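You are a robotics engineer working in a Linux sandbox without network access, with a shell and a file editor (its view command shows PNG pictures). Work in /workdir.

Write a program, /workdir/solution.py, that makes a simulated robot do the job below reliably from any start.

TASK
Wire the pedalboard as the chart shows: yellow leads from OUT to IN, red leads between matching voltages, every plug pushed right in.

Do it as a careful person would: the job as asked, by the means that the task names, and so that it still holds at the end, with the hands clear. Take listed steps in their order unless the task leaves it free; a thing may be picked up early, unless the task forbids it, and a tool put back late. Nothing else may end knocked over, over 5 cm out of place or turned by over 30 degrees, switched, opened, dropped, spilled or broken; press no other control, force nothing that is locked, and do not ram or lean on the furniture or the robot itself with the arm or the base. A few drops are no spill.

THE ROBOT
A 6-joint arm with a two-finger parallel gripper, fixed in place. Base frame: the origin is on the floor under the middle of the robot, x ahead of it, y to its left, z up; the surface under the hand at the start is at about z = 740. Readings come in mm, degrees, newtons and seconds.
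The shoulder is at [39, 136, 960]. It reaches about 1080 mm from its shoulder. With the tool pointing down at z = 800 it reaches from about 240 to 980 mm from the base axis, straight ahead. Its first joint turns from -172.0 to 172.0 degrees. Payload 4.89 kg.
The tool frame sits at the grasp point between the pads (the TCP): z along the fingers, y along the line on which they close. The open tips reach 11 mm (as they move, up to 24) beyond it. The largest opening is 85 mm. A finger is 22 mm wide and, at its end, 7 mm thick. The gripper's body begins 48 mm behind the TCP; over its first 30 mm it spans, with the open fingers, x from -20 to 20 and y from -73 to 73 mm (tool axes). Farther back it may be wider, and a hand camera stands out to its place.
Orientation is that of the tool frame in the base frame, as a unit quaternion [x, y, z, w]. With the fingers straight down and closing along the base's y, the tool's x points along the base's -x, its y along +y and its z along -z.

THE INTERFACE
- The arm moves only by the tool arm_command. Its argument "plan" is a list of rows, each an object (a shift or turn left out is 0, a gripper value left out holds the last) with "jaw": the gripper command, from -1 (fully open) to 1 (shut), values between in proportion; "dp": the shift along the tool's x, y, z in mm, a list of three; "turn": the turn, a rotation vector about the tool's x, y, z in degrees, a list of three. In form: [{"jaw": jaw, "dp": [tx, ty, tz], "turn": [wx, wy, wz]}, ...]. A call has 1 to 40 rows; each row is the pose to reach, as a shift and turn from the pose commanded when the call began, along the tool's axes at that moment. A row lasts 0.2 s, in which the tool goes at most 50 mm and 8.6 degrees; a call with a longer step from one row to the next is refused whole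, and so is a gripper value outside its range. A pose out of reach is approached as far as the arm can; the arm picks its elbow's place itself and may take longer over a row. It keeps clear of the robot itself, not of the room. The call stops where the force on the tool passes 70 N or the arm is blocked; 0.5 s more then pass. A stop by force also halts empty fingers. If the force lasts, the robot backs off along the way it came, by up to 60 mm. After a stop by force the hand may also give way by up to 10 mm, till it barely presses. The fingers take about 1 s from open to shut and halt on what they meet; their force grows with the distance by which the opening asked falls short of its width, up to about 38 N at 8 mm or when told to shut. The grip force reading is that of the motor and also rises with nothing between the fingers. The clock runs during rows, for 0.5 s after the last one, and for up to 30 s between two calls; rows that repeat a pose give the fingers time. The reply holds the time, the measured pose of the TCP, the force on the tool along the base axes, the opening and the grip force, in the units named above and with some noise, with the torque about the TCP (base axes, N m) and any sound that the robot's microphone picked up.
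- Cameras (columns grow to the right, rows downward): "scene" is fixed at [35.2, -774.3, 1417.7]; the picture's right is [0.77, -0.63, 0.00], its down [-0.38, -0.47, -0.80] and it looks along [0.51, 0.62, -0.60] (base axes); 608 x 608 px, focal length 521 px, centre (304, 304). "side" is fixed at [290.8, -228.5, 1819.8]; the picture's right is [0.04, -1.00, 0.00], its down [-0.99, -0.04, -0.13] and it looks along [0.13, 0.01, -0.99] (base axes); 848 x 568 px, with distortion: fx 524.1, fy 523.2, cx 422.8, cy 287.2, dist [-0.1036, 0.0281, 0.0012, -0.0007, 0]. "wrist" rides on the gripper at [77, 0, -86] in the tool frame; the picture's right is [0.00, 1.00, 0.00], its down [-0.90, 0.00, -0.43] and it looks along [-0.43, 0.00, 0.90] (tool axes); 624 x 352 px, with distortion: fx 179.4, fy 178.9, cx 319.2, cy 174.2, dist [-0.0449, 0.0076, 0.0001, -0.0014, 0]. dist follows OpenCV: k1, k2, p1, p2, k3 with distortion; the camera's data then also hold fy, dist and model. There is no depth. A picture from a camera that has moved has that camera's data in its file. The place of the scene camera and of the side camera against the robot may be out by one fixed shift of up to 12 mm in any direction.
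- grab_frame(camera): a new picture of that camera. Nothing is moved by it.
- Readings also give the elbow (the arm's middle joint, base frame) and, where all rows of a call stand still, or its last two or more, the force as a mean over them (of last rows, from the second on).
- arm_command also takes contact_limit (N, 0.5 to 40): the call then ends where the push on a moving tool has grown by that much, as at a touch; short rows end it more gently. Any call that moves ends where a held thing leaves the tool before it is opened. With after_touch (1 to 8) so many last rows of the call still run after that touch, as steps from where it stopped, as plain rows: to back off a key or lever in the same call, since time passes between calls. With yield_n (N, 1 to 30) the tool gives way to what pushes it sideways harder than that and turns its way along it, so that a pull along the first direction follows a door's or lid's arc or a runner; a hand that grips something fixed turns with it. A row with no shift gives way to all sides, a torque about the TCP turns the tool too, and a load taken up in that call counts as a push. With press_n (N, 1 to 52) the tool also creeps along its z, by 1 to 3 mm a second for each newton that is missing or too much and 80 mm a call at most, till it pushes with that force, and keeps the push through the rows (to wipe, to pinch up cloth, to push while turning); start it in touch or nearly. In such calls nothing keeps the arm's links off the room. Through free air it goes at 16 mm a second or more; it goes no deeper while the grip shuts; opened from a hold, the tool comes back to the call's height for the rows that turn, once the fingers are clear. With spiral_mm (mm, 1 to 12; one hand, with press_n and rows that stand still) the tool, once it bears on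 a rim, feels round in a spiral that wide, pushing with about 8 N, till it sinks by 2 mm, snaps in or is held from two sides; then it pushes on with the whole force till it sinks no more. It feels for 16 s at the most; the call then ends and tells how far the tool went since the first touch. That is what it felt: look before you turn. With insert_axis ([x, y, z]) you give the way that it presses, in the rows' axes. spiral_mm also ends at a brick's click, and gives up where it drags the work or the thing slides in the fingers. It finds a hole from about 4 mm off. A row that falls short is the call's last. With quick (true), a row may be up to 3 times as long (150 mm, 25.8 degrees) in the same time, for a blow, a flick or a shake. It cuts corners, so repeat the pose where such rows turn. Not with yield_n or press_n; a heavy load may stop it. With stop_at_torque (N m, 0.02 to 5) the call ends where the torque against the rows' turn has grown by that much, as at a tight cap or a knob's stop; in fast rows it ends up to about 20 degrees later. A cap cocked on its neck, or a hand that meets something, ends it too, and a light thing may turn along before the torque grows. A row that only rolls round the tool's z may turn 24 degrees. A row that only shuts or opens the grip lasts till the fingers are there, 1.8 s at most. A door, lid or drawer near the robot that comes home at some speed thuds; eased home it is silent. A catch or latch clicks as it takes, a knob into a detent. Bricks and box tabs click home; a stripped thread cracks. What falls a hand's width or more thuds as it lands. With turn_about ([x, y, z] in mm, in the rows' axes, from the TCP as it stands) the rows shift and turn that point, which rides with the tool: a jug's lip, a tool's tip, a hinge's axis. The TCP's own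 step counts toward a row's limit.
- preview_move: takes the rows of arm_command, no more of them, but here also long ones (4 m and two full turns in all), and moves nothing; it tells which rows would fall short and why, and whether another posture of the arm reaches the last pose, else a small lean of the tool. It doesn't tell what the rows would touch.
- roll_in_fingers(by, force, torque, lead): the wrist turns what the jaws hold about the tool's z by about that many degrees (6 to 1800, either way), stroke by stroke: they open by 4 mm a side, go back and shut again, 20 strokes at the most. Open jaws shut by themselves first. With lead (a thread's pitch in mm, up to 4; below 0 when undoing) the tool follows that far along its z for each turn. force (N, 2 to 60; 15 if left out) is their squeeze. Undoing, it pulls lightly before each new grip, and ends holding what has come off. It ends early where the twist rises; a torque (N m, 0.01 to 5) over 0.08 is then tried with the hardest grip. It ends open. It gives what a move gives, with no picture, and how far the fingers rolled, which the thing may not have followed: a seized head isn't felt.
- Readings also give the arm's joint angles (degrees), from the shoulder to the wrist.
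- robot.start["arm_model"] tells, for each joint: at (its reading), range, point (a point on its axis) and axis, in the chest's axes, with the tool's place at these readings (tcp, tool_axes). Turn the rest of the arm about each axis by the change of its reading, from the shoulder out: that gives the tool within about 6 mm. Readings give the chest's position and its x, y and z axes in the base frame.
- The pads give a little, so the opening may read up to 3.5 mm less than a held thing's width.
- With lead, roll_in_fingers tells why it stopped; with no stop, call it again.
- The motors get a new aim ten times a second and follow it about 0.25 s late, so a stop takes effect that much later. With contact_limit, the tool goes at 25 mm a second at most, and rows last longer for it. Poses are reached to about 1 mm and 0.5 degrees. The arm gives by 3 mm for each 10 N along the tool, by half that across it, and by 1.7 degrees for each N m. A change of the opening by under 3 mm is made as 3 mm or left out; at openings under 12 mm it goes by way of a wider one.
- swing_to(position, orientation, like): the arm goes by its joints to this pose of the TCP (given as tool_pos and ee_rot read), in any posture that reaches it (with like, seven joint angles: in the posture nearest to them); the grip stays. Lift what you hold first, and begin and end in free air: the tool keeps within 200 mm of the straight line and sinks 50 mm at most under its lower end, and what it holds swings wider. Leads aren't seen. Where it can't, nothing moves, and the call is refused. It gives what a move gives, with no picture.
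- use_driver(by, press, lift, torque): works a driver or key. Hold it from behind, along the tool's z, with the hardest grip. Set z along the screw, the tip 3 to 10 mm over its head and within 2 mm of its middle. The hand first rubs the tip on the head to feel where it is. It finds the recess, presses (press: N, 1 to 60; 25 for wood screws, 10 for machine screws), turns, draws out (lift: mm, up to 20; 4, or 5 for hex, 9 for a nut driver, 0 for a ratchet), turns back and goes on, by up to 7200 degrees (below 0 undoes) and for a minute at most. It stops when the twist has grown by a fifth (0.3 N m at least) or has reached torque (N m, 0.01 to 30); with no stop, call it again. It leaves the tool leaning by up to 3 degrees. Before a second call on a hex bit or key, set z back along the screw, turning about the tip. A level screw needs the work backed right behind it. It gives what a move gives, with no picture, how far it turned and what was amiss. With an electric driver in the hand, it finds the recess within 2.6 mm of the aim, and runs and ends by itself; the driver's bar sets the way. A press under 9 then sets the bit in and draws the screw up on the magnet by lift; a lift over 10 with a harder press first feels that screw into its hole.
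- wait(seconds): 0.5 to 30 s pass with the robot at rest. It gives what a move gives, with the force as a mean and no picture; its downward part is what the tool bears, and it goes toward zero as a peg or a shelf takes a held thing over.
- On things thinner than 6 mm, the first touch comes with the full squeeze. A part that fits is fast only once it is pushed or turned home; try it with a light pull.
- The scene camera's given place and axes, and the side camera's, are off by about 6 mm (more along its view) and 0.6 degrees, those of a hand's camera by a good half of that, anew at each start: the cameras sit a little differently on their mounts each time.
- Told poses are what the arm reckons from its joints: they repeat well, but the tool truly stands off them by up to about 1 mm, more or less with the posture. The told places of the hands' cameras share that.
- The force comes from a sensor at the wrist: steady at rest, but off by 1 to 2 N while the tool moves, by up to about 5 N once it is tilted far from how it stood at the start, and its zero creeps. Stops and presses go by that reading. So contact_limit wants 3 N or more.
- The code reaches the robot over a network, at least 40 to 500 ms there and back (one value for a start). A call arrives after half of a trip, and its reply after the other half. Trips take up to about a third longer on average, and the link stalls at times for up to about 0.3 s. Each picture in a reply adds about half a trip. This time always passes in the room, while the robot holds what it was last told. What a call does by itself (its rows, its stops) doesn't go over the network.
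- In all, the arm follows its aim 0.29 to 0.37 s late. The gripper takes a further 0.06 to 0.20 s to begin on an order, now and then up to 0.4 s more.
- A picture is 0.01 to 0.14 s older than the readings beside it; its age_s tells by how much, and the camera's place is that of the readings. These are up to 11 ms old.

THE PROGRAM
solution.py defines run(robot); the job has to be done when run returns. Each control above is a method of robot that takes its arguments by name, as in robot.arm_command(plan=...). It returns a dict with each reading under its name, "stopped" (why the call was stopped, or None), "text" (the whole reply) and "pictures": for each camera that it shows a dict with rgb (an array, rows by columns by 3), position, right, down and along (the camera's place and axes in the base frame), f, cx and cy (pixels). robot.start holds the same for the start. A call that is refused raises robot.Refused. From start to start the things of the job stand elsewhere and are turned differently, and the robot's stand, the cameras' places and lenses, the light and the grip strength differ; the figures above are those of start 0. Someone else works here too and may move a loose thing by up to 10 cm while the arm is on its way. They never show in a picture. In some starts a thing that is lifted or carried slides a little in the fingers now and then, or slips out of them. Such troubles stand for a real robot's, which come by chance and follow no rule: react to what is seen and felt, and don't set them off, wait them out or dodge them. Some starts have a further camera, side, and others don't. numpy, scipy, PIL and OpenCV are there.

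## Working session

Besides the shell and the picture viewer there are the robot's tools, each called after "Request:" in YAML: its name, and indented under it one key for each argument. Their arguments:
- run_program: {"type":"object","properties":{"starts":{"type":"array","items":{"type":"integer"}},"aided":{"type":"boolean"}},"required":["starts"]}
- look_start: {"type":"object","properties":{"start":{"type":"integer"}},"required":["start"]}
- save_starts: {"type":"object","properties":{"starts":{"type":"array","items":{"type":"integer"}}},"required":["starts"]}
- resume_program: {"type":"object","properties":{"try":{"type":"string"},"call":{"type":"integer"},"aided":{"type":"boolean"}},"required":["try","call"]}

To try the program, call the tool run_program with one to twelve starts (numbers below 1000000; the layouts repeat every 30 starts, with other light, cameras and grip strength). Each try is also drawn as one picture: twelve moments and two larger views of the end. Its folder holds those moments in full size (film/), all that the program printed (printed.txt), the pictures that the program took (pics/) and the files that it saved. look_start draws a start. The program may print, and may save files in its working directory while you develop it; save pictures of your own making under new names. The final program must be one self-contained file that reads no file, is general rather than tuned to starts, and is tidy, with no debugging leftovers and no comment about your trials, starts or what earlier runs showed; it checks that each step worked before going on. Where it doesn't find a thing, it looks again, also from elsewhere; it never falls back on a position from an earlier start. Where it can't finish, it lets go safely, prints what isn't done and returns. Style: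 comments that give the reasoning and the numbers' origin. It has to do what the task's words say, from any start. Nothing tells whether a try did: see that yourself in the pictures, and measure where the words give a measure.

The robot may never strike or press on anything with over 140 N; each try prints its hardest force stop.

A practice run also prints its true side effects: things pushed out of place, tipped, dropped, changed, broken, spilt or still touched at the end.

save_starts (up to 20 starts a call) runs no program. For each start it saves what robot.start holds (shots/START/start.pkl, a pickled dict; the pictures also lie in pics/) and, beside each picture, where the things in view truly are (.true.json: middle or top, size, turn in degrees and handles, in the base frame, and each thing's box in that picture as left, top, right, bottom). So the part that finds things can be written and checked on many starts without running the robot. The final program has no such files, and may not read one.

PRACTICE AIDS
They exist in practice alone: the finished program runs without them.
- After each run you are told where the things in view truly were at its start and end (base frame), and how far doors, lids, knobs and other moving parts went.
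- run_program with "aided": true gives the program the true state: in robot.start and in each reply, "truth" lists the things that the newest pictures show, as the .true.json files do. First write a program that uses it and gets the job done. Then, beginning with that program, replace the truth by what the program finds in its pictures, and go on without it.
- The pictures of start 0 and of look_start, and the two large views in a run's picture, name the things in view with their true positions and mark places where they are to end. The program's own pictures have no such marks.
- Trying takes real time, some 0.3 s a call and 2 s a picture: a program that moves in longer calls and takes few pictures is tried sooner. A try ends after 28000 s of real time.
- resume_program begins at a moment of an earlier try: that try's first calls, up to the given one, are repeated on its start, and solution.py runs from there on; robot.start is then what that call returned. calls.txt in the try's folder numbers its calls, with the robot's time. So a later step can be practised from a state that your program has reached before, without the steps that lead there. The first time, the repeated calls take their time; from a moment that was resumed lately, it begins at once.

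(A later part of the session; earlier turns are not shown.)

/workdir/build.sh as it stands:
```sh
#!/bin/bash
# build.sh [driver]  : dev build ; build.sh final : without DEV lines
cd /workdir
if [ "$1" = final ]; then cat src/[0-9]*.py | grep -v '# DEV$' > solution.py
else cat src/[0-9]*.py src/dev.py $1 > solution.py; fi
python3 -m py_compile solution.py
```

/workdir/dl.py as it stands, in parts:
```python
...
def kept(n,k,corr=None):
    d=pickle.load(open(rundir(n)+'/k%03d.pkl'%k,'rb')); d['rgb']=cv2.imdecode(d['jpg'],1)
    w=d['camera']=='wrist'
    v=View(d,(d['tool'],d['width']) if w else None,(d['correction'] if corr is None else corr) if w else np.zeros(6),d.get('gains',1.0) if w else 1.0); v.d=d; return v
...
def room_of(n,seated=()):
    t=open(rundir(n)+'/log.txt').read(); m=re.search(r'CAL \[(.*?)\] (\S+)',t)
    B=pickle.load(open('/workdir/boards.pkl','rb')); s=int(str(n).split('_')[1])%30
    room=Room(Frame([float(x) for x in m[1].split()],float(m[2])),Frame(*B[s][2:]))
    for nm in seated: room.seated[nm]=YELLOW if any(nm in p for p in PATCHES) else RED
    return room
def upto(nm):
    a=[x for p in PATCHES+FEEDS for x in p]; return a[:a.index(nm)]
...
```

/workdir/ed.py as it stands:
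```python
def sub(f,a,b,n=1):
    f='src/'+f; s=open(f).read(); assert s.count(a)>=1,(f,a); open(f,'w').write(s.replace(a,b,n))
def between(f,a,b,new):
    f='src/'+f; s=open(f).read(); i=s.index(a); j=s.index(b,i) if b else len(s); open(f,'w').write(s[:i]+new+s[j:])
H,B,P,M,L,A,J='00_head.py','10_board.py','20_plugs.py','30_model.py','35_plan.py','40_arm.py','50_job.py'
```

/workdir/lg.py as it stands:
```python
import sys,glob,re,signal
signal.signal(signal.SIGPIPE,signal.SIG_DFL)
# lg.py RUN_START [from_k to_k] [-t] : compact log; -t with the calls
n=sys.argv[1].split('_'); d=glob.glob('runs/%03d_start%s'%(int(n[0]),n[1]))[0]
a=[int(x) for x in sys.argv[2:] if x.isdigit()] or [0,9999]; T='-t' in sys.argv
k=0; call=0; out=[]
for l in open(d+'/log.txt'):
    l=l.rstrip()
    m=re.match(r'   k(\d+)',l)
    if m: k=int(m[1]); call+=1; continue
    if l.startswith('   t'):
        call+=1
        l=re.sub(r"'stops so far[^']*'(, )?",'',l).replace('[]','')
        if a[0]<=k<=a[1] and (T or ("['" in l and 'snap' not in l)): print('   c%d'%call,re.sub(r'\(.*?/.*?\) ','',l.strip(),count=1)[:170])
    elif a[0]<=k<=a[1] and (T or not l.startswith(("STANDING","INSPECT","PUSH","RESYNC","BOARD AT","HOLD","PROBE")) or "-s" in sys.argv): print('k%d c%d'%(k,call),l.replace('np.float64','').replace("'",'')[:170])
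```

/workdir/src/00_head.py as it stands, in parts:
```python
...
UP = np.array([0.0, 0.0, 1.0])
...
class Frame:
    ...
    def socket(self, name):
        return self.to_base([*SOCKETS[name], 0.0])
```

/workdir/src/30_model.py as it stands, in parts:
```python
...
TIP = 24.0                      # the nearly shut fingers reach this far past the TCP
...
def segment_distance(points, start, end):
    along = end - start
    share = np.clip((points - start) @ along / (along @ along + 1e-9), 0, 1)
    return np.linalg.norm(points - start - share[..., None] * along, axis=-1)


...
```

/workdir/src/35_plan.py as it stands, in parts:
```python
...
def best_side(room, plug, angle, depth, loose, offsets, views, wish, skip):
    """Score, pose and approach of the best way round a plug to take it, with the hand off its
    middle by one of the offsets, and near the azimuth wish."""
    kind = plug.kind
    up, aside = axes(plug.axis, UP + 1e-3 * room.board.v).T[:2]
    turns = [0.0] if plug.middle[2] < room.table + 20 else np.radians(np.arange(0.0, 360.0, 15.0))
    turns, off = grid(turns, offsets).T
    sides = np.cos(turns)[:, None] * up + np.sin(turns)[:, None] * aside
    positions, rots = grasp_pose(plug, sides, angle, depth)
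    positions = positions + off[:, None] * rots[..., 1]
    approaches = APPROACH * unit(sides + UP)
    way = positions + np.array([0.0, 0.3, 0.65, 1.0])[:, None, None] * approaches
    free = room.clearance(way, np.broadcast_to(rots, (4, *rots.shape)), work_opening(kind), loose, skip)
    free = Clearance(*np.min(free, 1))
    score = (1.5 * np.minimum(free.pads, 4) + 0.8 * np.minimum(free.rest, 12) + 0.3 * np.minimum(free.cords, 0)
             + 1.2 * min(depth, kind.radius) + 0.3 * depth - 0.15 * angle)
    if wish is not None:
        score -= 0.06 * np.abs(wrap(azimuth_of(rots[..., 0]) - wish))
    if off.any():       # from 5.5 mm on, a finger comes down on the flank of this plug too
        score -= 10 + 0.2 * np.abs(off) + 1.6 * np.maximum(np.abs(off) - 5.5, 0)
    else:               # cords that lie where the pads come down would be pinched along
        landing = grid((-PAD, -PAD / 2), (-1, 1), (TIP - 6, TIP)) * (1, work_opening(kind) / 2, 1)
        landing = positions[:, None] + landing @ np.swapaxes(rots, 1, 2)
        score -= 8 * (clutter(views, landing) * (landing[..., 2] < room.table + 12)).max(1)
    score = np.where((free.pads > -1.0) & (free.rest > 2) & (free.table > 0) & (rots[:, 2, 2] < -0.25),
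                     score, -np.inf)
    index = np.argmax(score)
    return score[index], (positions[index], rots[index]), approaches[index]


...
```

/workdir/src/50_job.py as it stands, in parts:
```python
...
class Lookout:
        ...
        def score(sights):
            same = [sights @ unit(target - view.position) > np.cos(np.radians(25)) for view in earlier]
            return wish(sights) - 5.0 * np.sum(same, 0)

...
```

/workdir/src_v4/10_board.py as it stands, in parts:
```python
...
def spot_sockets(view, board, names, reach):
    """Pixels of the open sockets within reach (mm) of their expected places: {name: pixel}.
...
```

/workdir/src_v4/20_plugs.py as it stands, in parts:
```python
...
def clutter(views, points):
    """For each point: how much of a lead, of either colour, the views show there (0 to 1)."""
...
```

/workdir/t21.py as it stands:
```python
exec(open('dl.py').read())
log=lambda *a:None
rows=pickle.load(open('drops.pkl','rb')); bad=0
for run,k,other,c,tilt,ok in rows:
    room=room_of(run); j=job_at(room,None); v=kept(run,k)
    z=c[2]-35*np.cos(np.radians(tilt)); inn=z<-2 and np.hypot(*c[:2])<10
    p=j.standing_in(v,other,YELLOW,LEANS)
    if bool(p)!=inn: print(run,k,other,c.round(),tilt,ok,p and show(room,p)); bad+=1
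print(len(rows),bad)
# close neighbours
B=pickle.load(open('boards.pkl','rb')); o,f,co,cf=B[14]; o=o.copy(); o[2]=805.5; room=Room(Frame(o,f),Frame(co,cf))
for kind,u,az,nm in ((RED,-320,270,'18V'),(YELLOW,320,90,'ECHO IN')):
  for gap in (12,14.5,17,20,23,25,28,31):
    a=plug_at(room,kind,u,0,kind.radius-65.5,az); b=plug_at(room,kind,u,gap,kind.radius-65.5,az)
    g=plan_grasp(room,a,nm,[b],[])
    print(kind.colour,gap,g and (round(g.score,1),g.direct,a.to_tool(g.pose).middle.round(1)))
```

```bash
cd /workdir && echo "true_miss=lambda *a:''" >> dl.py && python3 t21.py
```

```text
73 0
red 12 (np.float64(4.9), True, array([-5. ,  5. , 23.3]))
red 14.5 (np.float64(1.4), True, array([-5. ,  7. , 23.3]))
red 17 (np.float64(2.1), True, array([-5. , -7. , 23.3]))
red 20 (np.float64(6.4), True, array([-5. , -5. , 23.3]))
red 23 (np.float64(7.6), True, array([-5. , -3. , 23.3]))
red 25 (np.float64(11.3), True, array([-3.9, -0. , 24. ]))
red 28 (np.float64(15.8), True, array([-3.9, -0. , 24. ]))
red 31 (np.float64(18.0), True, array([-5. ,  0. , 23.3]))
yellow 12 (np.float64(3.6), True, array([-0.8, -5. , 23.4]))
yellow 14.5 (np.float64(-0.1), True, array([-0.8, -5. , 23.4]))
yellow 17 (np.float64(-2.2), True, array([-0.8,  7. , 23.4]))
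yellow 20 (np.float64(2.3), True, array([-0.8,  7. , 23.4]))
yellow 23 (np.float64(5.8), True, array([-0.8,  5. , 23.4]))
yellow 25 (np.float64(6.2), True, array([-0.8,  3. , 23.4]))
yellow 28 (np.float64(12.4), True, array([-0.8,  0. , 23.4]))
yellow 31 (np.float64(16.8), True, array([-0.8,  0. , 23.4]))
```

```bash
cd /workdir && python3 - <<'EOF'
from ed import *
sub(L,'''        score -= 10 + 0.2 * np.abs(off) + 1.6 * np.maximum(np.abs(off) - 5.5, 0)
''','''        score -= 10 + 0.2 * np.abs(off) + 1.6 * np.maximum(np.abs(off) - 5.5, 0)
        for other in loose:     # none may come between the fingers as well
            score[segment_distance(positions + TIP * rots[..., 2], other.face, other.tail) < 15] = -np.inf
''')
EOF
python3 t21.py | tail -16; cat > t22.py <<'EOF'
exec(open('dl.py').read())
log=lambda *a:None
# open-socket check on all inspection views
n=0
for d in sorted(glob.glob('runs/021_start*')):
    run='21_'+d.split('start')[1]; room=room_of(run,upto('9V')+['9V','FUZZ DC']); L=open(d+'/log.txt').read().split('\n'); k=0
    for l in L:
        m=re.match(r'   k(\d+)',l)
        if m: k=int(m[1])
        m=re.match(r'INSPECT (.*) None (\d)',l)
        if m and int(m[2]):
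            views=[kept(run,k-i) for i in range(int(m[2]))]; name=m[1]
            barrel = room.board.socket(name) + np.linspace(6, 22, 5)[:, None] * UP
            print(run,name,[bool(spot_sockets(v,room.board,[name],2)) for v in views],clutter(views,barrel).mean().round(2))
EOF
python3 t22.py
```

```text
red 12 (np.float64(-6.0), True, array([-5. , -9. , 23.3]))
red 14.5 (np.float64(-1.6), True, array([-5. , -7. , 23.3]))
red 17 (np.float64(2.1), True, array([-5. , -7. , 23.3]))
red 20 (np.float64(6.4), True, array([-5. , -5. , 23.3]))
red 23 (np.float64(7.6), True, array([-5. , -3. , 23.3]))
red 25 (np.float64(11.3), True, array([-3.9, -0. , 24. ]))
red 28 (np.float64(15.8), True, array([-3.9, -0. , 24. ]))
red 31 (np.float64(18.0), True, array([-5. ,  0. , 23.3]))
yellow 12 None
yellow 14.5 (np.float64(-6.5), True, array([-0.8,  9. , 23.4]))
yellow 17 (np.float64(-2.2), True, array([-0.8,  7. , 23.4]))
yellow 20 (np.float64(2.3), True, array([-0.8,  7. , 23.4]))
yellow 23 (np.float64(5.8), True, array([-0.8,  5. , 23.4]))
yellow 25 (np.float64(6.2), True, array([-0.8,  3. , 23.4]))
yellow 28 (np.float64(12.4), True, array([-0.8,  0. , 23.4]))
yellow 31 (np.float64(16.8), True, array([-0.8,  0. , 23.4]))
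21_31 18V [False, False] 1.0
21_33 TREMOLO IN [False, False] 1.0
21_33 18V [False, False] 1.0
21_33 9V [False, False] 0.95
21_33 18V [False, False] 1.0
21_33 12V [False, False] 0.94
21_35 18V [False, False] 0.64
21_35 18V [False, False] 0.59
21_36 TREMOLO OUT [False, False] 0.99
21_36 DRIVE IN [False, False] 1.0
21_36 TREMOLO OUT [False, False] 1.0
21_36 18V [False, False] 1.0
21_37 TREMOLO OUT [False, False] 0.98
21_37 TREMOLO OUT [False, False] 1.0
21_39 DRIVE OUT [False, False] 1.0
21_40 TREMOLO OUT [False, False] 0.59
21_42 18V [False, False] 1.0
21_42 9V [False, False] 0.93
21_42 18V [False, False] 1.0
21_42 9V [False, False] 0.95
21_44 18V [False, False] 0.95
21_44 18V [False, False] 0.96
21_45 TREMOLO IN [False, False] 0.91
21_45 18V [False, False] 0.91
21_45 18V [False, False] 0.93
21_45 FUZZ DC [True, False] 1.0
```

```bash
cd /workdir && ./build.sh d_none.py && rm -rf src_v5 && cp -r src src_v5 && ls runs | tail -22 | tr '\n' ' '
```

```text
017_start2 018_start0 018_start13 018_start2 018_start25 019_start0 019_start13 019_start2 019_start25 020_start14 021_start31 021_start33 021_start34 021_start35 021_start36 021_start37 021_start38 021_start39 021_start40 021_start42 021_start44 021_start45 
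```

Request:
run_program:
  starts: [67,74,65,46,47,48,49,50,51,52,53,54]
  aided: true

```text
start 67: the program ran to its end; ended at 1234 s after 588 calls; force stops 0; side effects: none; picture: runs/022_start67/film.png
truly, at the start (base frame, mm): yellow patch lead middle [484.0, -527.0, 747.0]; yellow patch plug middle [524.0, -461.0, 750.0], turned -59.0 degrees; yellow patch plug middle [549.0, -489.0, 747.0], turned -63.0 degrees; yellow patch lead middle [630.0, -535.0, 744.0]; yellow patch plug middle [628.0, -453.0, 747.0], turned -7.0 degrees; yellow patch plug middle [665.0, -459.0, 747.0], turned 158.0 degrees; yellow patch lead middle [751.0, -537.0, 744.0]; yellow patch plug middle [723.0, -459.0, 747.0], turned 25.0 degrees; yellow patch plug middle [765.0, -455.0, 747.0], turned 168.0 degrees; red power lead middle [485.0, 212.0, 742.0]; red power plug middle [486.0, 115.0, 746.0], turned 25.0 degrees; red power plug middle [526.0, 125.0, 746.0], turned 179.0 degrees; red power lead middle [598.0, 248.0, 742.0]; red power plug middle [565.0, 157.0, 746.0], turned 5.0 degrees; red power plug middle [606.0, 152.0, 746.0], turned 159.0 degrees; red power lead middle [663.0, 197.0, 742.0]
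truly, at the end (base frame, mm): yellow patch lead middle [610.0, -162.0, 891.0]; yellow patch plug middle [615.0, -141.0, 811.0], turned 177.0 degrees; yellow patch plug middle [615.0, -187.0, 811.0], turned 179.0 degrees; yellow patch lead middle [580.0, -59.0, 844.0]; yellow patch plug middle [614.0, -81.0, 811.0], turned 9.0 degrees; yellow patch plug middle [613.0, -36.0, 811.0], turned 9.0 degrees; yellow patch lead middle [618.0, -267.0, 889.0]; yellow patch plug middle [617.0, -292.0, 811.0], turned 6.0 degrees; yellow patch plug middle [616.0, -247.0, 811.0], turned 4.0 degrees; red power lead middle [645.0, -242.0, 867.0]; red power plug middle [617.0, -323.0, 820.0], turned 179.0 degrees; red power plug middle [693.0, -253.0, 819.0], turned -98.0 degrees; red power lead middle [674.0, -72.0, 839.0]; red power plug middle [615.0, -111.0, 819.0], turned -165.0 degrees; red power plug middle [692.0, -133.0, 819.0], turned -98.0 degrees; red power lead middle [630.0, -118.0, 881.0]
TREMOLO IN the lead's other plug is not in sight
15V the plug sits askew in the fingers
15V the plug sits askew in the fingers
All seven leads are plugged in.

start 74: the program ran to its end; ended at 68 s after 36 calls; force stops 0; side effects: none; picture: runs/022_start74/film.png
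truly, at the start (base frame, mm): yellow patch lead middle [624.0, -540.0, 744.0]; yellow patch plug middle [601.0, -460.0, 747.0], turned 22.0 degrees; yellow patch plug middle [643.0, -459.0, 747.0], turned 165.0 degrees; yellow patch lead middle [713.0, -524.0, 744.0]; yellow patch plug middle [704.0, -442.0, 747.0], turned 12.0 degrees; yellow patch plug middle [745.0, -448.0, 747.0], turned 155.0 degrees; yellow patch lead middle [802.0, -522.0, 744.0]; yellow patch plug middle [825.0, -442.0, 747.0], turned -11.0 degrees; yellow patch plug middle [861.0, -464.0, 747.0], turned 132.0 degrees; red power lead middle [637.0, 216.0, 742.0]; red power plug middle [589.0, 133.0, 746.0], turned -3.0 degrees; red power plug middle [628.0, 120.0, 746.0], turned 152.0 degrees; red power lead middle [713.0, 269.0, 744.0]; red power plug middle [679.0, 181.0, 747.0], turned -178.0 degrees; red power plug middle [696.0, 180.0, 746.0], turned 175.0 degrees; red power lead middle [745.0, 249.0, 745.0]
truly, at the end (base frame, mm): yellow patch lead middle [624.0, -540.0, 744.0]; yellow patch plug middle [601.0, -460.0, 747.0], turned 22.0 degrees; yellow patch plug middle [643.0, -459.0, 747.0], turned 165.0 degrees; yellow patch lead middle [713.0, -524.0, 744.0]; yellow patch plug middle [704.0, -442.0, 747.0], turned 12.0 degrees; yellow patch plug middle [745.0, -448.0, 747.0], turned 155.0 degrees; yellow patch lead middle [802.0, -522.0, 744.0]; yellow patch plug middle [825.0, -442.0, 747.0], turned -11.0 degrees; yellow patch plug middle [861.0, -464.0, 747.0], turned 132.0 degrees; red power lead middle [637.0, 216.0, 742.0]; red power plug middle [589.0, 133.0, 746.0], turned -3.0 degrees; red power plug middle [628.0, 120.0, 746.0], turned 152.0 degrees; red power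 lead middle [713.0, 269.0, 744.0]; red power plug middle [679.0, 181.0, 747.0], turned -178.0 degrees; red power plug middle [696.0, 180.0, 746.0], turned 175.0 degrees; red power lead middle [745.0, 249.0, 745.0]
Nothing is wired: the pedalboard was not found.

start 65: the program ran to its end; ended at 1018 s after 556 calls; force stops 0; side effects: none; picture: runs/022_start65/film.png
truly, at the start (base frame, mm): yellow patch lead middle [620.0, -406.0, 744.0]; yellow patch plug middle [576.0, -335.0, 747.0], turned 37.0 degrees; yellow patch plug middle [616.0, -323.0, 747.0], turned -180.0 degrees; yellow patch lead middle [674.0, -384.0, 744.0]; yellow patch plug middle [665.0, -302.0, 747.0], turned 11.0 degrees; yellow patch plug middle [707.0, -308.0, 747.0], turned 154.0 degrees; yellow patch lead middle [803.0, -422.0, 744.0]; yellow patch plug middle [766.0, -347.0, 747.0], turned 31.0 degrees; yellow patch plug middle [808.0, -339.0, 747.0], turned 174.0 degrees; red power lead middle [584.0, 359.0, 742.0]; red power plug middle [551.0, 268.0, 746.0], turned 5.0 degrees; red power plug middle [593.0, 263.0, 746.0], turned 159.0 degrees; red power lead middle [650.0, 381.0, 742.0]; red power plug middle [635.0, 286.0, 746.0], turned 15.0 degrees; red power plug middle [677.0, 288.0, 746.0], turned 170.0 degrees; red power lead middle [878.0, 286.0, 744.0]
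truly, at the end (base frame, mm): yellow patch lead middle [639.0, -3.0, 878.0]; yellow patch plug middle [660.0, -31.0, 811.0], turned 12.0 degrees; yellow patch plug middle [667.0, 15.0, 811.0], turned -1.0 degrees; yellow patch lead middle [675.0, 94.0, 859.0]; yellow patch plug middle [675.0, 75.0, 812.0], turned -9.0 degrees; yellow patch plug middle [681.0, 119.0, 811.0], turned -10.0 degrees; yellow patch lead middle [652.0, -110.0, 883.0]; yellow patch plug middle [646.0, -135.0, 811.0], turned 7.0 degrees; yellow patch plug middle [652.0, -90.0, 811.0], turned -1.0 degrees; red power lead middle [727.0, 54.0, 873.0]; red power plug middle [736.0, -48.0, 819.0], turned -135.0 degrees; red power plug middle [685.0, 148.0, 820.0], turned -175.0 degrees; red power lead middle [733.0, 73.0, 846.0]; red power plug middle [671.0, 45.0, 820.0], turned 138.0 degrees; red power plug middle [744.0, 11.0, 819.0], turned -101.0 degrees; red power lead middle [722.0, -167.0, 839.0]
ECHO IN the plug does not enter TREMOLO OUT
All seven leads are plugged in.

start 46: the program ran to its end; ended at 1363 s after 703 calls; force stops 0; side effects: none; picture: runs/022_start46/film.png
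truly, at the start (base frame, mm): yellow patch lead middle [604.0, -448.0, 744.0]; yellow patch plug middle [553.0, -383.0, 747.0], turned 43.0 degrees; yellow patch plug middle [592.0, -366.0, 747.0], turned -174.0 degrees; yellow patch lead middle [711.0, -460.0, 744.0]; yellow patch plug middle [679.0, -383.0, 747.0], turned 29.0 degrees; yellow patch plug middle [720.0, -377.0, 747.0], turned 172.0 degrees; yellow patch lead middle [833.0, -449.0, 744.0]; yellow patch plug middle [776.0, -389.0, 747.0], turned 49.0 degrees; yellow patch plug middle [813.0, -368.0, 747.0], turned -168.0 degrees; red power lead middle [649.0, 385.0, 742.0]; red power plug middle [646.0, 288.0, 746.0], turned 17.0 degrees; red power plug middle [688.0, 297.0, 746.0], turned 175.0 degrees; red power lead middle [657.0, 301.0, 743.0]; red power plug middle [635.0, 210.0, 746.0], turned 1.0 degrees; red power plug middle [676.0, 205.0, 746.0], turned 168.0 degrees; red power lead middle [803.0, 220.0, 742.0]
truly, at the end (base frame, mm): yellow patch lead middle [672.0, 18.0, 836.0]; yellow patch plug middle [672.0, 23.0, 811.0], turned 17.0 degrees; yellow patch plug middle [675.0, 67.0, 811.0], turned 7.0 degrees; yellow patch lead middle [650.0, -76.0, 869.0]; yellow patch plug middle [665.0, -83.0, 811.0], turned 8.0 degrees; yellow patch plug middle [668.0, -38.0, 811.0], turned -5.0 degrees; yellow patch lead middle [663.0, -163.0, 892.0]; yellow patch plug middle [657.0, -188.0, 812.0], turned 5.0 degrees; yellow patch plug middle [660.0, -143.0, 811.0], turned 2.0 degrees; red power lead middle [684.0, -217.0, 835.0]; red power plug middle [655.0, -218.0, 820.0], turned -178.0 degrees; red power plug middle [737.0, -156.0, 820.0], turned 96.0 degrees; red power lead middle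 [719.0, 5.0, 870.0]; red power plug middle [741.0, -96.0, 819.0], turned -126.0 degrees; red power plug middle [678.0, 97.0, 820.0], turned 179.0 degrees; red power lead middle [727.0, 22.0, 837.0]
15V the plug is not home in TREMOLO DC
15V something is in the way
15V something is in the way
15V something is in the way
15V something is in the way
15V something is in the way
15V something is in the way
15V something is in the way
15V something is in the way
15V something is in the way
15V something is in the way
15V something is in the way
Not done: the lead between 15V and TREMOLO DC.

start 47: the program ran to its end; ended at 931 s after 455 calls; force stops 0; side effects: none; picture: runs/022_start47/film.png
truly, at the start (base frame, mm): yellow patch lead middle [633.0, -549.0, 744.0]; yellow patch plug middle [606.0, -470.0, 747.0], turned 24.0 degrees; yellow patch plug middle [648.0, -467.0, 747.0], turned 167.0 degrees; yellow patch lead middle [720.0, -514.0, 744.0]; yellow patch plug middle [693.0, -436.0, 747.0], turned 25.0 degrees; yellow patch plug middle [735.0, -433.0, 747.0], turned 168.0 degrees; yellow patch lead middle [810.0, -520.0, 744.0]; yellow patch plug middle [780.0, -443.0, 747.0], turned 26.0 degrees; yellow patch plug middle [821.0, -438.0, 747.0], turned 169.0 degrees; red power lead middle [550.0, 250.0, 742.0]; red power plug middle [512.0, 161.0, 746.0], turned 2.0 degrees; red power plug middle [554.0, 153.0, 746.0], turned 156.0 degrees; red power lead middle [617.0, 256.0, 742.0]; red power plug middle [614.0, 159.0, 746.0], turned 23.0 degrees; red power plug middle [655.0, 167.0, 746.0], turned 177.0 degrees; red power lead middle [846.0, 93.0, 742.0]
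truly, at the end (base frame, mm): yellow patch lead middle [649.0, -48.0, 890.0]; yellow patch plug middle [650.0, -70.0, 811.0], turned 15.0 degrees; yellow patch plug middle [646.0, -25.0, 811.0], turned 10.0 degrees; yellow patch lead middle [655.0, -155.0, 881.0]; yellow patch plug middle [659.0, -176.0, 811.0], turned 17.0 degrees; yellow patch plug middle [655.0, -130.0, 811.0], turned 12.0 degrees; yellow patch lead middle [671.0, -259.0, 891.0]; yellow patch plug middle [669.0, -280.0, 811.0], turned 0.0 degrees; yellow patch plug middle [665.0, -235.0, 811.0], turned -3.0 degrees; red power lead middle [693.0, -229.0, 872.0]; red power plug middle [672.0, -310.0, 819.0], turned -165.0 degrees; red power plug middle [742.0, -236.0, 819.0], turned -94.0 degrees; red power lead middle [709.0, -61.0, 835.0]; red power plug middle [653.0, -100.0, 819.0], turned 149.0 degrees; red power plug middle [732.0, -116.0, 819.0], turned -86.0 degrees; red power lead middle [698.0, -115.0, 848.0]
All seven leads are plugged in.

start 48: the program ran to its end; ended at 1062 s after 547 calls; force stops 0; side effects: none; picture: runs/022_start48/film.png
truly, at the start (base frame, mm): yellow patch lead middle [556.0, -460.0, 744.0]; yellow patch plug middle [580.0, -381.0, 747.0], turned -23.0 degrees; yellow patch plug middle [616.0, -403.0, 747.0], turned 131.0 degrees; yellow patch lead middle [774.0, -485.0, 744.0]; yellow patch plug middle [720.0, -422.0, 747.0], turned 46.0 degrees; yellow patch plug middle [758.0, -403.0, 747.0], turned -171.0 degrees; yellow patch lead middle [887.0, -490.0, 744.0]; yellow patch plug middle [866.0, -410.0, 747.0], turned 20.0 degrees; yellow patch plug middle [908.0, -410.0, 747.0], turned 163.0 degrees; red power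 lead middle [619.0, 288.0, 742.0]; red power plug middle [572.0, 203.0, 746.0], turned -5.0 degrees; red power plug middle [612.0, 191.0, 746.0], turned 150.0 degrees; red power lead middle [708.0, 278.0, 742.0]; red power plug middle [670.0, 189.0, 746.0], turned 2.0 degrees; red power plug middle [712.0, 182.0, 746.0], turned 156.0 degrees; red power lead middle [785.0, 310.0, 742.0]
truly, at the end (base frame, mm): yellow patch lead middle [725.0, 14.0, 866.0]; yellow patch plug middle [731.0, -6.0, 811.0], turned -1.0 degrees; yellow patch plug middle [728.0, 39.0, 811.0], turned -5.0 degrees; yellow patch lead middle [725.0, -86.0, 868.0]; yellow patch plug middle [736.0, -112.0, 811.0], turned 16.0 degrees; yellow patch plug middle [734.0, -66.0, 811.0], turned 8.0 degrees; yellow patch lead middle [740.0, -190.0, 878.0]; yellow patch plug middle [742.0, -216.0, 811.0], turned -2.0 degrees; yellow patch plug middle [739.0, -172.0, 811.0], turned -5.0 degrees; red power lead middle [771.0, -164.0, 876.0]; red power plug middle [743.0, -246.0, 820.0], turned -169.0 degrees; red power plug middle [817.0, -175.0, 819.0], turned -105.0 degrees; red power lead middle [740.0, -43.0, 861.0]; red power plug middle [738.0, -141.0, 820.0], turned 151.0 degrees; red power plug middle [807.0, 5.0, 819.0], turned -93.0 degrees; red power lead middle [792.0, 6.0, 861.0]
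18V no way to lay the free end
All seven leads are plugged in.

start 49: the program ran to its end; ended at 846 s after 441 calls; force stops 0; side effects: none; picture: runs/022_start49/film.png
truly, at the start (base frame, mm): yellow patch lead middle [549.0, -404.0, 744.0]; yellow patch plug middle [507.0, -333.0, 747.0], turned 36.0 degrees; yellow patch plug middle [547.0, -321.0, 747.0], turned 179.0 degrees; yellow patch lead middle [661.0, -371.0, 744.0]; yellow patch plug middle [631.0, -294.0, 747.0], turned 26.0 degrees; yellow patch plug middle [673.0, -289.0, 747.0], turned 169.0 degrees; yellow patch lead middle [775.0, -285.0, 744.0]; yellow patch plug middle [767.0, -203.0, 747.0], turned 11.0 degrees; yellow patch plug middle [808.0, -209.0, 747.0], turned 154.0 degrees; red power lead middle [477.0, 403.0, 742.0]; red power plug middle [466.0, 307.0, 746.0], turned 18.0 degrees; red power plug middle [507.0, 311.0, 746.0], turned 172.0 degrees; red power lead middle [584.0, 388.0, 742.0]; red power plug middle [575.0, 292.0, 746.0], turned 19.0 degrees; red power plug middle [616.0, 297.0, 746.0], turned 173.0 degrees; red power lead middle [656.0, 398.0, 742.0]
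truly, at the end (base frame, mm): yellow patch lead middle [592.0, 115.0, 845.0]; yellow patch plug middle [601.0, 92.0, 811.0], turned 16.0 degrees; yellow patch plug middle [598.0, 137.0, 811.0], turned 11.0 degrees; yellow patch lead middle [576.0, 1.0, 865.0]; yellow patch plug middle [607.0, -14.0, 811.0], turned 14.0 degrees; yellow patch plug middle [604.0, 32.0, 811.0], turned 11.0 degrees; yellow patch lead middle [610.0, -96.0, 880.0]; yellow patch plug middle [614.0, -119.0, 811.0], turned 15.0 degrees; yellow patch plug middle [611.0, -74.0, 811.0], turned 11.0 degrees; red power lead middle [641.0, -68.0, 880.0]; red power plug middle [616.0, -149.0, 819.0], turned -172.0 degrees; red power plug middle [688.0, -76.0, 819.0], turned -98.0 degrees; red power lead middle [656.0, 84.0, 877.0]; red power plug middle [685.0, -16.0, 819.0], turned -123.0 degrees; red power plug middle [596.0, 166.0, 819.0], turned -171.0 degrees; red power lead middle [661.0, 99.0, 834.0]
All seven leads are plugged in.

start 50: the program ran to its end; ended at 1033 s after 485 calls; force stops 0; side effects: none; picture: runs/022_start50/film.png
truly, at the start (base frame, mm): yellow patch lead middle [523.0, -471.0, 744.0]; yellow patch plug middle [503.0, -391.0, 747.0], turned 19.0 degrees; yellow patch plug middle [546.0, -391.0, 747.0], turned 162.0 degrees; yellow patch lead middle [677.0, -502.0, 744.0]; yellow patch plug middle [652.0, -423.0, 747.0], turned 23.0 degrees; yellow patch plug middle [694.0, -421.0, 747.0], turned 166.0 degrees; yellow patch lead middle [753.0, -507.0, 744.0]; yellow patch plug middle [748.0, -424.0, 747.0], turned 9.0 degrees; yellow patch plug middle [789.0, -432.0, 747.0], turned 152.0 degrees; red power lead middle [456.0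, 304.0, 742.0]; red power plug middle [496.0, 216.0, 746.0], turned -145.0 degrees; red power plug middle [530.0, 242.0, 746.0], turned -145.0 degrees; red power lead middle [615.0, 271.0, 742.0]; red power plug middle [587.0, 179.0, 746.0], turned 8.0 degrees; red power plug middle [628.0, 176.0, 746.0], turned 162.0 degrees; red power lead middle [695.0, 293.0, 742.0]
truly, at the end (base frame, mm): yellow patch lead middle [614.0, -102.0, 891.0]; yellow patch plug middle [615.0, -124.0, 811.0], turned 4.0 degrees; yellow patch plug middle [607.0, -78.0, 811.0], turned 2.0 degrees; yellow patch lead middle [592.0, 7.0, 878.0]; yellow patch plug middle [597.0, -19.0, 811.0], turned 21.0 degrees; yellow patch plug middle [588.0, 25.0, 811.0], turned 14.0 degrees; yellow patch lead middle [629.0, -205.0, 876.0]; yellow patch plug middle [634.0, -227.0, 811.0], turned 19.0 degrees; yellow patch plug middle [626.0, -182.0, 812.0], turned 16.0 degrees; red power lead middle [667.0, -247.0, 834.0]; red power plug middle [640.0, -257.0, 820.0], turned -167.0 degrees; red power plug middle [703.0, -176.0, 820.0], turned 101.0 degrees; red power lead middle [652.0, 0.0, 858.0]; red power plug middle [602.0, -49.0, 820.0], turned 152.0 degrees; red power plug middle [682.0, -58.0, 819.0], turned -89.0 degrees; red power lead middle [623.0, -55.0, 845.0]
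All seven leads are plugged in.

start 51: the program ran to its end; ended at 1026 s after 484 calls; force stops 0; side effects: none; picture: runs/022_start51/film.png
truly, at the start (base frame, mm): yellow patch lead middle [538.0, -431.0, 744.0]; yellow patch plug middle [482.0, -369.0, 747.0], turned 47.0 degrees; yellow patch plug middle [520.0, -350.0, 747.0], turned -170.0 degrees; yellow patch lead middle [632.0, -438.0, 744.0]; yellow patch plug middle [581.0, -373.0, 747.0], turned 43.0 degrees; yellow patch plug middle [620.0, -356.0, 747.0], turned -174.0 degrees; yellow patch lead middle [721.0, -440.0, 744.0]; yellow patch plug middle [703.0, -359.0, 747.0], turned 18.0 degrees; yellow patch plug middle [745.0, -360.0, 747.0], turned 161.0 degrees; red power lead middle [444.0, 370.0, 742.0]; red power plug middle [442.0, 274.0, 746.0], turned 23.0 degrees; red power plug middle [483.0, 282.0, 746.0], turned 178.0 degrees; red power lead middle [540.0, 352.0, 742.0]; red power plug middle [520.0, 258.0, 746.0], turned 13.0 degrees; red power plug middle [562.0, 258.0, 746.0], turned 167.0 degrees; red power lead middle [615.0, 364.0, 742.0]
truly, at the end (base frame, mm): yellow patch lead middle [586.0, 60.0, 838.0]; yellow patch plug middle [594.0, 32.0, 811.0], turned -1.0 degrees; yellow patch plug middle [600.0, 76.0, 811.0], turned -3.0 degrees; yellow patch lead middle [548.0, -46.0, 864.0]; yellow patch plug middle [577.0, -73.0, 811.0], turned -15.0 degrees; yellow patch plug middle [584.0, -27.0, 811.0], turned -18.0 degrees; yellow patch lead middle [564.0, -154.0, 891.0]; yellow patch plug middle [561.0, -176.0, 811.0], turned 1.0 degrees; yellow patch plug middle [568.0, -132.0, 811.0], turned -2.0 degrees; red power lead middle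 [595.0, -131.0, 852.0]; red power plug middle [556.0, -207.0, 820.0], turned 176.0 degrees; red power plug middle [643.0, -151.0, 819.0], turned -109.0 degrees; red power lead middle [645.0, 11.0, 873.0]; red power plug middle [652.0, -92.0, 820.0], turned -134.0 degrees; red power plug middle [605.0, 106.0, 819.0], turned 178.0 degrees; red power lead middle [647.0, 30.0, 850.0]
All seven leads are plugged in.

start 52: the program ran to its end; ended at 931 s after 458 calls; force stops 0; side effects: none; picture: runs/022_start52/film.png
truly, at the start (base frame, mm): yellow patch lead middle [450.0, -420.0, 744.0]; yellow patch plug middle [474.0, -341.0, 747.0], turned -12.0 degrees; yellow patch plug middle [510.0, -363.0, 747.0], turned 132.0 degrees; yellow patch lead middle [568.0, -424.0, 744.0]; yellow patch plug middle [569.0, -341.0, 747.0], turned 4.0 degrees; yellow patch plug middle [610.0, -352.0, 747.0], turned 147.0 degrees; yellow patch lead middle [701.0, -460.0, 744.0]; yellow patch plug middle [684.0, -379.0, 747.0], turned 17.0 degrees; yellow patch plug middle [726.0, -381.0, 747.0], turned 160.0 degrees; red power lead middle [443.0, 330.0, 742.0]; red power plug middle [429.0, 235.0, 746.0], turned 16.0 degrees; red power plug middle [471.0, 238.0, 746.0], turned 171.0 degrees; red power lead middle [578.0, 313.0, 742.0]; red power plug middle [524.0, 233.0, 746.0], turned -10.0 degrees; red power plug middle [563.0, 218.0, 746.0], turned 144.0 degrees; red power lead middle [653.0, 304.0, 742.0]
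truly, at the end (base frame, mm): yellow patch lead middle [592.0, 51.0, 854.0]; yellow patch plug middle [595.0, 26.0, 811.0], turned -5.0 degrees; yellow patch plug middle [594.0, 71.0, 811.0], turned -9.0 degrees; yellow patch lead middle [569.0, -65.0, 875.0]; yellow patch plug middle [597.0, -80.0, 811.0], turned 13.0 degrees; yellow patch plug middle [596.0, -34.0, 811.0], turned 7.0 degrees; yellow patch lead middle [576.0, -165.0, 870.0]; yellow patch plug middle [600.0, -185.0, 811.0], turned 13.0 degrees; yellow patch plug middle [599.0, -140.0, 811.0], turned 5.0 degrees; red power lead middle [622.0, -135.0, 861.0]; red power plug middle [600.0, -215.0, 819.0], turned -164.0 degrees; red power plug middle [676.0, -145.0, 820.0], turned -101.0 degrees; red power lead middle [652.0, 16.0, 870.0]; red power plug middle [675.0, -85.0, 819.0], turned -126.0 degrees; red power plug middle [593.0, 101.0, 819.0], turned -173.0 degrees; red power lead middle [653.0, 37.0, 851.0]
All seven leads are plugged in.

start 53: the program ran to its end; ended at 1108 s after 485 calls; force stops 0; side effects: none; picture: runs/022_start53/film.png
truly, at the start (base frame, mm): yellow patch lead middle [450.0, -347.0, 744.0]; yellow patch plug middle [420.0, -269.0, 747.0], turned 27.0 degrees; yellow patch plug middle [462.0, -264.0, 747.0], turned 170.0 degrees; yellow patch lead middle [627.0, -393.0, 744.0]; yellow patch plug middle [586.0, -321.0, 747.0], turned 35.0 degrees; yellow patch plug middle [627.0, -310.0, 747.0], turned 178.0 degrees; yellow patch lead middle [688.0, -386.0, 744.0]; yellow patch plug middle [686.0, -303.0, 747.0], turned 7.0 degrees; yellow patch plug middle [727.0, -313.0, 747.0], turned 150.0 degrees; red power lead middle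 [437.0, 339.0, 742.0]; red power plug middle [448.0, 243.0, 746.0], turned 31.0 degrees; red power plug middle [487.0, 256.0, 746.0], turned -175.0 degrees; red power lead middle [557.0, 381.0, 742.0]; red power plug middle [532.0, 287.0, 746.0], turned 12.0 degrees; red power plug middle [574.0, 286.0, 746.0], turned 160.0 degrees; red power lead middle [614.0, 380.0, 744.0]
truly, at the end (base frame, mm): yellow patch lead middle [643.0, 87.0, 864.0]; yellow patch plug middle [637.0, 70.0, 811.0], turned -9.0 degrees; yellow patch plug middle [641.0, 115.0, 811.0], turned -11.0 degrees; yellow patch lead middle [616.0, -16.0, 887.0]; yellow patch plug middle [630.0, -36.0, 811.0], turned -8.0 degrees; yellow patch plug middle [634.0, 10.0, 811.0], turned -11.0 degrees; yellow patch lead middle [629.0, -117.0, 891.0]; yellow patch plug middle [623.0, -141.0, 811.0], turned 5.0 degrees; yellow patch plug middle [626.0, -96.0, 811.0], turned 2.0 degrees; red power lead middle [649.0, -170.0, 835.0]; red power plug middle [621.0, -171.0, 820.0], turned -178.0 degrees; red power plug middle [703.0, -108.0, 819.0], turned 87.0 degrees; red power lead middle [690.0, 55.0, 869.0]; red power plug middle [707.0, -48.0, 819.0], turned -131.0 degrees; red power plug middle [643.0, 144.0, 820.0], turned 178.0 degrees; red power lead middle [700.0, 71.0, 856.0]
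All seven leads are plugged in.

start 54: the program ran to its end; ended at 1107 s after 557 calls; force stops 0; side effects: none; picture: runs/022_start54/film.png
truly, at the start (base frame, mm): yellow patch lead middle [493.0, -460.0, 744.0]; yellow patch plug middle [444.0, -393.0, 747.0], turned 42.0 degrees; yellow patch plug middle [483.0, -377.0, 747.0], turned -175.0 degrees; yellow patch lead middle [592.0, -486.0, 744.0]; yellow patch plug middle [569.0, -407.0, 747.0], turned 22.0 degrees; yellow patch plug middle [611.0, -405.0, 747.0], turned 165.0 degrees; yellow patch lead middle [700.0, -472.0, 744.0]; yellow patch plug middle [684.0, -390.0, 747.0], turned 17.0 degrees; yellow patch plug middle [726.0, -392.0, 747.0], turned 160.0 degrees; red power lead middle [502.0, 290.0, 744.0]; red power plug middle [442.0, 215.0, 746.0], turned 153.0 degrees; red power plug middle [479.0, 197.0, 746.0], turned 162.0 degrees; red power lead middle [483.0, 202.0, 742.0]; red power plug middle [450.0, 111.0, 746.0], turned 4.0 degrees; red power plug middle [492.0, 106.0, 746.0], turned 15.0 degrees; red power lead middle [581.0, 310.0, 742.0]
truly, at the end (base frame, mm): yellow patch lead middle [638.0, 3.0, 872.0]; yellow patch plug middle [637.0, -18.0, 811.0], turned 5.0 degrees; yellow patch plug middle [635.0, 27.0, 811.0], turned 2.0 degrees; yellow patch lead middle [634.0, -94.0, 856.0]; yellow patch plug middle [641.0, -124.0, 811.0], turned 16.0 degrees; yellow patch plug middle [639.0, -78.0, 811.0], turned 7.0 degrees; yellow patch lead middle [648.0, -202.0, 874.0]; yellow patch plug middle [645.0, -229.0, 811.0], turned 19.0 degrees; yellow patch plug middle [643.0, -184.0, 811.0], turned 11.0 degrees; red power lead middle [725.0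, -254.0, 840.0]; red power plug middle [721.0, -188.0, 819.0], turned 113.0 degrees; red power plug middle [648.0, -259.0, 820.0], turned -91.0 degrees; red power lead middle [691.0, -29.0, 874.0]; red power plug middle [718.0, -128.0, 820.0], turned -130.0 degrees; red power plug middle [634.0, 56.0, 819.0], turned -175.0 degrees; red power lead middle [699.0, -9.0, 863.0]
ECHO IN the plug does not enter ECHO IN
All seven leads are plugged in.
```

```bash
cd /workdir && python3 lg.py 22_74 -t | cut -c1-170 | head -60; cat src/10_board.py
```

```text
   c1 t4 12r  p [825.5, -169.6, 936.9] F [-0.3, 0.4, 0.1] w 85.2 e0.5/0.18
   c3 t8 10r  p [776.7, -303.8, 881.0] F [-0.3, 0.2, 0.1] w 85.2 e1.0/0.11
   c5 t12 12r  p [763.6, -161.9, 900.3] F [0.5, -0.1, -0.7] w 85.2 e0.8/0.19
   c7 t16 12r  p [814.7, -26.9, 879.4] F [0.6, -0.7, 0.9] w 85.2 e1.5/0.17
k4 c8 CAL [ 765.1 -162.6  797.6] -7.0 [-2.2  7.8  4.8 -0.1  0.2 -0.1] 13 0.07
   c9 t18 5r  p [813.5, -27.9, 1100.0] F [0.2, 0.4, 0.4] w 85.2 e0.5/0.20
   c10 t22 11r  p [480.8, -99.4, 1098.4] F [0.5, -0.2, -0.9] w 85.2 e1.9/0.04
   c13 t26 10r  p [825.5, -159.4, 938.1] F [-0.4, -0.1, -0.2] w 85.2 e0.8/0.20
   c15 t30 10r  p [776.2, -293.6, 880.6] F [-0.6, 0.4, 0.4] w 85.2 e0.9/0.17
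   c17 t34 12r  p [763.5, -150.5, 900.0] F [0.1, -0.4, -0.6] w 85.2 e0.6/0.28
   c19 t38 12r  p [814.3, -17.3, 880.2] F [0.3, -0.7, 0.4] w 85.2 e0.3/0.24
k10 c20 CAL [ 764.8 -153.8  802.9] -7.1 [ 0.  -0.   0.   0.   0.3  0. ] 7 0.06
   c21 t41 5r  p [814.1, -17.2, 1099.7] F [0.4, -0.1, -0.1] w 85.2 e0.3/0.46
   c22 t44 11r  p [480.5, 150.6, 1099.4] F [0.4, -0.1, -0.7] w 85.2 e1.0/0.26
   c25 t49 12r  p [822.1, -150.7, 937.0] F [-0.4, 0.4, 0.1] w 85.2 e1.3/0.22
   c27 t52 10r  p [777.0, -283.7, 880.5] F [-0.7, 0.1, -0.3] w 85.2 e0.9/0.11
   c29 t56 12r  p [761.6, -142.4, 900.5] F [0.4, -0.2, -0.3] w 85.2 e0.7/0.36
   c31 t60 12r  p [809.3, -8.6, 880.3] F [0.4, -0.4, 0.6] w 85.2 e0.8/0.21
k16 c32 CAL [ 740.8 -156.3  806.8] -7.4 [ 3.6 -0.9 -4.7 -0.5 -0.4  0.3] 4 0.16
   c33 t63 5r  p [808.6, -8.6, 1099.5] F [0.8, -0.2, 0.0] w 85.2 e0.7/0.28
   c34 t67 12r  p [479.5, -350.5, 1099.6] F [0.2, 0.7, -0.7] w 85.2 e0.8/0.23
# ---------------------------------------------------------------------------------------------
# Pictures, and finding the board and the chart in them.
# ---------------------------------------------------------------------------------------------
class View:
    """A picture with its camera. correction: a shift and a turn of the camera in its own axes.

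    hand is the tool's pose and the fingers' opening, if the camera rides on it.
    """

    def __init__(self, picture, hand=None, correction=np.zeros(6), gains=1.0):
        self.rgb = np.asarray(picture['rgb'], np.float32)
        self.hand, self.gains = hand, gains
        self.focal = np.array([picture['f'], picture.get('fy', picture['f'])])
        self.centre = np.array([picture['cx'], picture['cy']])
        self.dist = picture.get('dist', np.zeros(5))
        self.told_position = np.array(picture['position'], float)
        told = np.stack([picture['right'], picture['down'], picture['along']], 1)
        self.told_rot = Rotation.from_matrix(told).as_matrix()
        self.cache = {}
        self.correct(correction)

    def correct(self, correction):
        self.position = self.told_position + self.told_rot @ correction[:3]
        self.rot = self.told_rot @ Rotation.from_rotvec(correction[3:], degrees=True).as_matrix()

    def project(self, points):
        """Pixels of points in the base frame; far outside the picture if they are behind it."""
        local = (np.asarray(points) - self.position) @ self.rot
        depth = np.maximum(local[..., 2], 1.0)
        x, y = local[..., 0] / depth, local[..., 1] / depth
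        k1, k2, p1, p2, k3 = self.dist
        r2 = np.minimum(x * x + y * y, 6.0)
        gain = 1 + r2 * (k1 + r2 * (k2 + r2 * k3))
        xd = x * gain + 2 * p1 * x * y + p2 * (r2 + 2 * x * x)
        yd = y * gain + p1 * (r2 + 2 * y * y) + 2 * p2 * x * y
        return np.stack([xd, yd], -1) * self.focal + self.centre

    def shows(self, pixels):
        """Which pixels are in the picture, and not behind the fingers or the palm."""
        col, row = pixels[..., 0], pixels[..., 1]
        height, width = self.rgb.shape[:2]
        inside = (col > 1) & (col < width - 2) & (row > 1) & (row < height - 2)
        if self.hand is not None:
            (position, rot), opening = self.hand
            corners = [(PAD, side * opening / 2, tip_reach(opening)) for side in (-1, 1)]
            left, right = self.project(position + corners @ rot.T)
            down = row - min(left[1], right[1]) + 4
            aside = np.abs(col - (left[0] + right[0]) / 2) - (right[0] - left[0]) / 2
            # Each finger widens from its tip, faster from its knuckle on; then comes the palm.
            finger = 14 + (0.3 + opening / 400) * down + 2.2 * np.maximum(down - 40 + opening / 12, 0)
            inside &= (down < 0) | (aside > finger) | (aside < 0) & (down < 85)
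        return inside


def sample(image, pixels):
    """Bilinear values of an image at pixels given in an array of any shape."""
    flat = np.clip(pixels.reshape(-1, 2), -9, 9999).astype(np.float32)
    count, width = len(flat), min(max(len(flat), 1), 4096)      # remap wants sides under 32767
    flat = np.pad(flat, ((0, -count % width), (0, 0))).reshape(-1, width, 2)
    values = cv2.remap(image, flat, None, cv2.INTER_LINEAR, borderMode=cv2.BORDER_REPLICATE)
    return values.reshape((-1,) + image.shape[2:])[:count].reshape(pixels.shape[:-1] + image.shape[2:])


def tints(rgb):
    """Two opponent colours and a little of the brightness: hardly changed by light or glare."""
    r, g, b = np.moveaxis(np.asarray(rgb, np.float32), -1, 0)
    total = r + g + b + 60
    return np.stack([(r - g) / total, (g - b) / total, 0.15 * np.log(total)], -1)


def board_pattern():
    """Points on and round the board, and their colours."""
    spots = []
    for u, colour in zip(PEDALS.values(), PEDAL_COLOURS):
        spots += [((u + du, v, 0), colour) for du in (-34, 0, 34) for v in (-92, -60, -32, 8)]
    spots += [((u, v, 0), 'grey') for u in (-120, -60, 0, 60, 120) for v in (52, 85)]
    plate = PLATE_HEIGHT - BOARD_HEIGHT
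    spots += [((u, v, plate), 'black') for u in (-200, -170, 170, 200) for v in (65, 90)]
    spots += [((u, v, -BOARD_HEIGHT), 'wood') for u, v in
              [(-260, 80), (260, 80), (-190, 125), (-190, -135), (0, -135), (190, -135)]]
    return np.array([p for p, _ in spots], float), tints([RGB[c] for _, c in spots])


def chart_pattern():
    """Points on the chart, given across it and up its slope, and their colours."""
    spots = []
    for u, colour in zip((-141, -47, 47, 141), PEDAL_COLOURS):
        spots += [((u + du, s), colour) for du in (-30, 0, 30) for s in (68, 100, 136)]
    spots += [((u, s), 'white') for u in (-198, 198) for s in (20, 100, 180, 240)]
    spots += [((u, s), 'white') for u in (-140, -47, 47, 140) for s in (35, 185)]
    lean = np.radians(CHART_LEAN)
    points = [(u, s * np.sin(lean), s * np.cos(lean)) for (u, s), _ in spots]
    return np.array(points), tints([RGB[c] for _, c in spots])


def pattern_match(views, pattern, poses, z, blur):
    """How well the pattern fits at each pose (x, y, facing): correlations, summed over views."""
    points, wanted = pattern
    u, v = heading(poses[:, 2] - 90.0), heading(poses[:, 2])
    places = points[:, :1] * u[:, None] + points[:, 1:2] * v[:, None]
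    places[..., :2] += poses[:, None, :2]
    places[..., 2] = z + points[:, 2]
    total = np.zeros(len(poses))
    for view in views:
        distance = np.linalg.norm(places[len(poses) // 2].mean(0) - view.position)
        image = tints(cv2.GaussianBlur(view.rgb, (0, 0), max(0.7, blur * view.focal[0] / distance)))
        pixels = view.project(places)
        weight = view.shows(pixels)[..., None].astype(np.float32)
        count = weight.sum(1, keepdims=True) + 1e-6
        seen = sample(image, pixels)
        seen = (seen - (seen * weight).sum(1, keepdims=True) / count) * weight
        model = (wanted - (wanted * weight).sum(1, keepdims=True) / count) * weight
        scale = np.sqrt(((seen ** 2).sum((1, 2)) + 0.3) * (wanted.var(0).sum() * len(wanted)))
        total += (seen * model).sum((1, 2)) / scale
    return total


def find_pattern(views, pattern, z, xs, ys, facings):
    """The best pose of a pattern in a coarse grid of poses, refined twice; and how well it fits."""
    poses = grid(xs, ys, facings)
    step = np.array([xs[1] - xs[0], ys[1] - ys[0], facings[1] - facings[0]], float)
    for _ in range(3):
        parts = np.array_split(poses, 1 + len(poses) // 4000)
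        scores = np.concatenate([pattern_match(views, pattern, part, z, max(step[0] / 4, 2.0))
                                 for part in parts])
        best = poses[np.argmax(scores)]
        step = step / 3
        poses = best + grid(*[range(-3, 4)] * 3) * step
    quality = max(pattern_match([view], pattern, best[None], z, 2.0)[0] for view in views)
    return Frame([best[0], best[1], z], best[2]), quality


def find_board(views):
    """Searches all of the table that the arm can work on."""
    return find_pattern(views, board_pattern(), TABLE_Z + BOARD_HEIGHT, np.arange(380, 921, 24),
                        np.arange(-560, 441, 24), np.arange(-40, 41, 10))


def find_chart(views, board):
    """The chart stands somewhere behind the board."""
    x, y = board.origin[:2]
    return find_pattern(views, chart_pattern(), TABLE_Z, np.arange(x + 70, x + 480, 24),
                        np.arange(y - 500, y + 400, 24), np.arange(-40, 41, 10))


def spot_sockets(view, board, names, reach):
    """Pixels of the open sockets within reach (mm) of their expected places: {name: pixel}.

    The surroundings of each socket are redrawn as if seen from above, where it is a dark disc
    (in a bright ring, if it is a jack) that a template finds to a fraction of a pixel.
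    """
    cell, half = 0.5, 14
    span = half + int(reach / cell)
    steps = np.arange(-span, span + 1) * cell
    across, along = np.meshgrid(steps, steps)
    radius = np.hypot(across, along)[span - half:span + half + 1, span - half:span + half + 1]
    template = np.clip((radius - 3.3) / 2 + 0.5, 0, 1).astype(np.float32)
    grey = view.rgb.max(-1)
    found = {}
    for name in names:
        middle = board.socket(name)
        sight = unit(view.position - middle)
        pixels = view.project(middle + across[..., None] * board.u + along[..., None] * board.v)
        if sight[2] < 0.55 or not view.shows(pixels).all():      # too slanted, or hidden
            continue
        match = cv2.matchTemplate(sample(grey, pixels), template, cv2.TM_CCOEFF_NORMED)
        row, col = np.unravel_index(np.argmax(match), match.shape)
        if match[row, col] < 0.6 or min(row, col) < 1 or max(row, col) > len(match) - 2:
            continue
        offset = []
        for index, (a, b, c) in ((col, match[row, col - 1:col + 2]), (row, match[row - 1:row + 2, col])):
            offset.append((index + 0.5 * (a - c) / min(a - 2 * b + c, -1e-6) + half - span) * cell)
        found[name] = view.project(middle + offset[0] * board.u + offset[1] * board.v)
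    return found


def calibrate(views, board):
    """The board's pose and the hand camera's mounting error together, from the sockets in views.

    Returns the board, the camera's correction, the number of sightings and their median misfit.
    """
    guess = np.concatenate([board.origin, [board.facing], np.zeros(6)])
    prior = np.array([3.0, 3.0, 3.0, 0.5, 0.5, 0.5]) / 0.3      # its usual size, per pixel of noise
    for reach in (11, 5, 3):
        sightings = [spot_sockets(view, board, SOCKETS, reach) for view in views]

        def misfit(values):
            frame, errors = Frame(values[:3], values[3]), [values[4:] / prior]
            for view, found in zip(views, sightings):
                view.correct(values[4:])
                if found:
                    places = np.array([frame.socket(name) for name in found])
                    errors.append((view.project(places) - list(found.values())).ravel())
            return np.concatenate(errors)

        guess = least_squares(misfit, guess, loss='soft_l1', f_scale=0.5).x
        errors = np.abs(misfit(guess)[6:])
        board = Frame(guess[:3], guess[3])
    return board, guess[4:], len(errors) // 2, np.median(errors) if len(errors) else np.inf
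```

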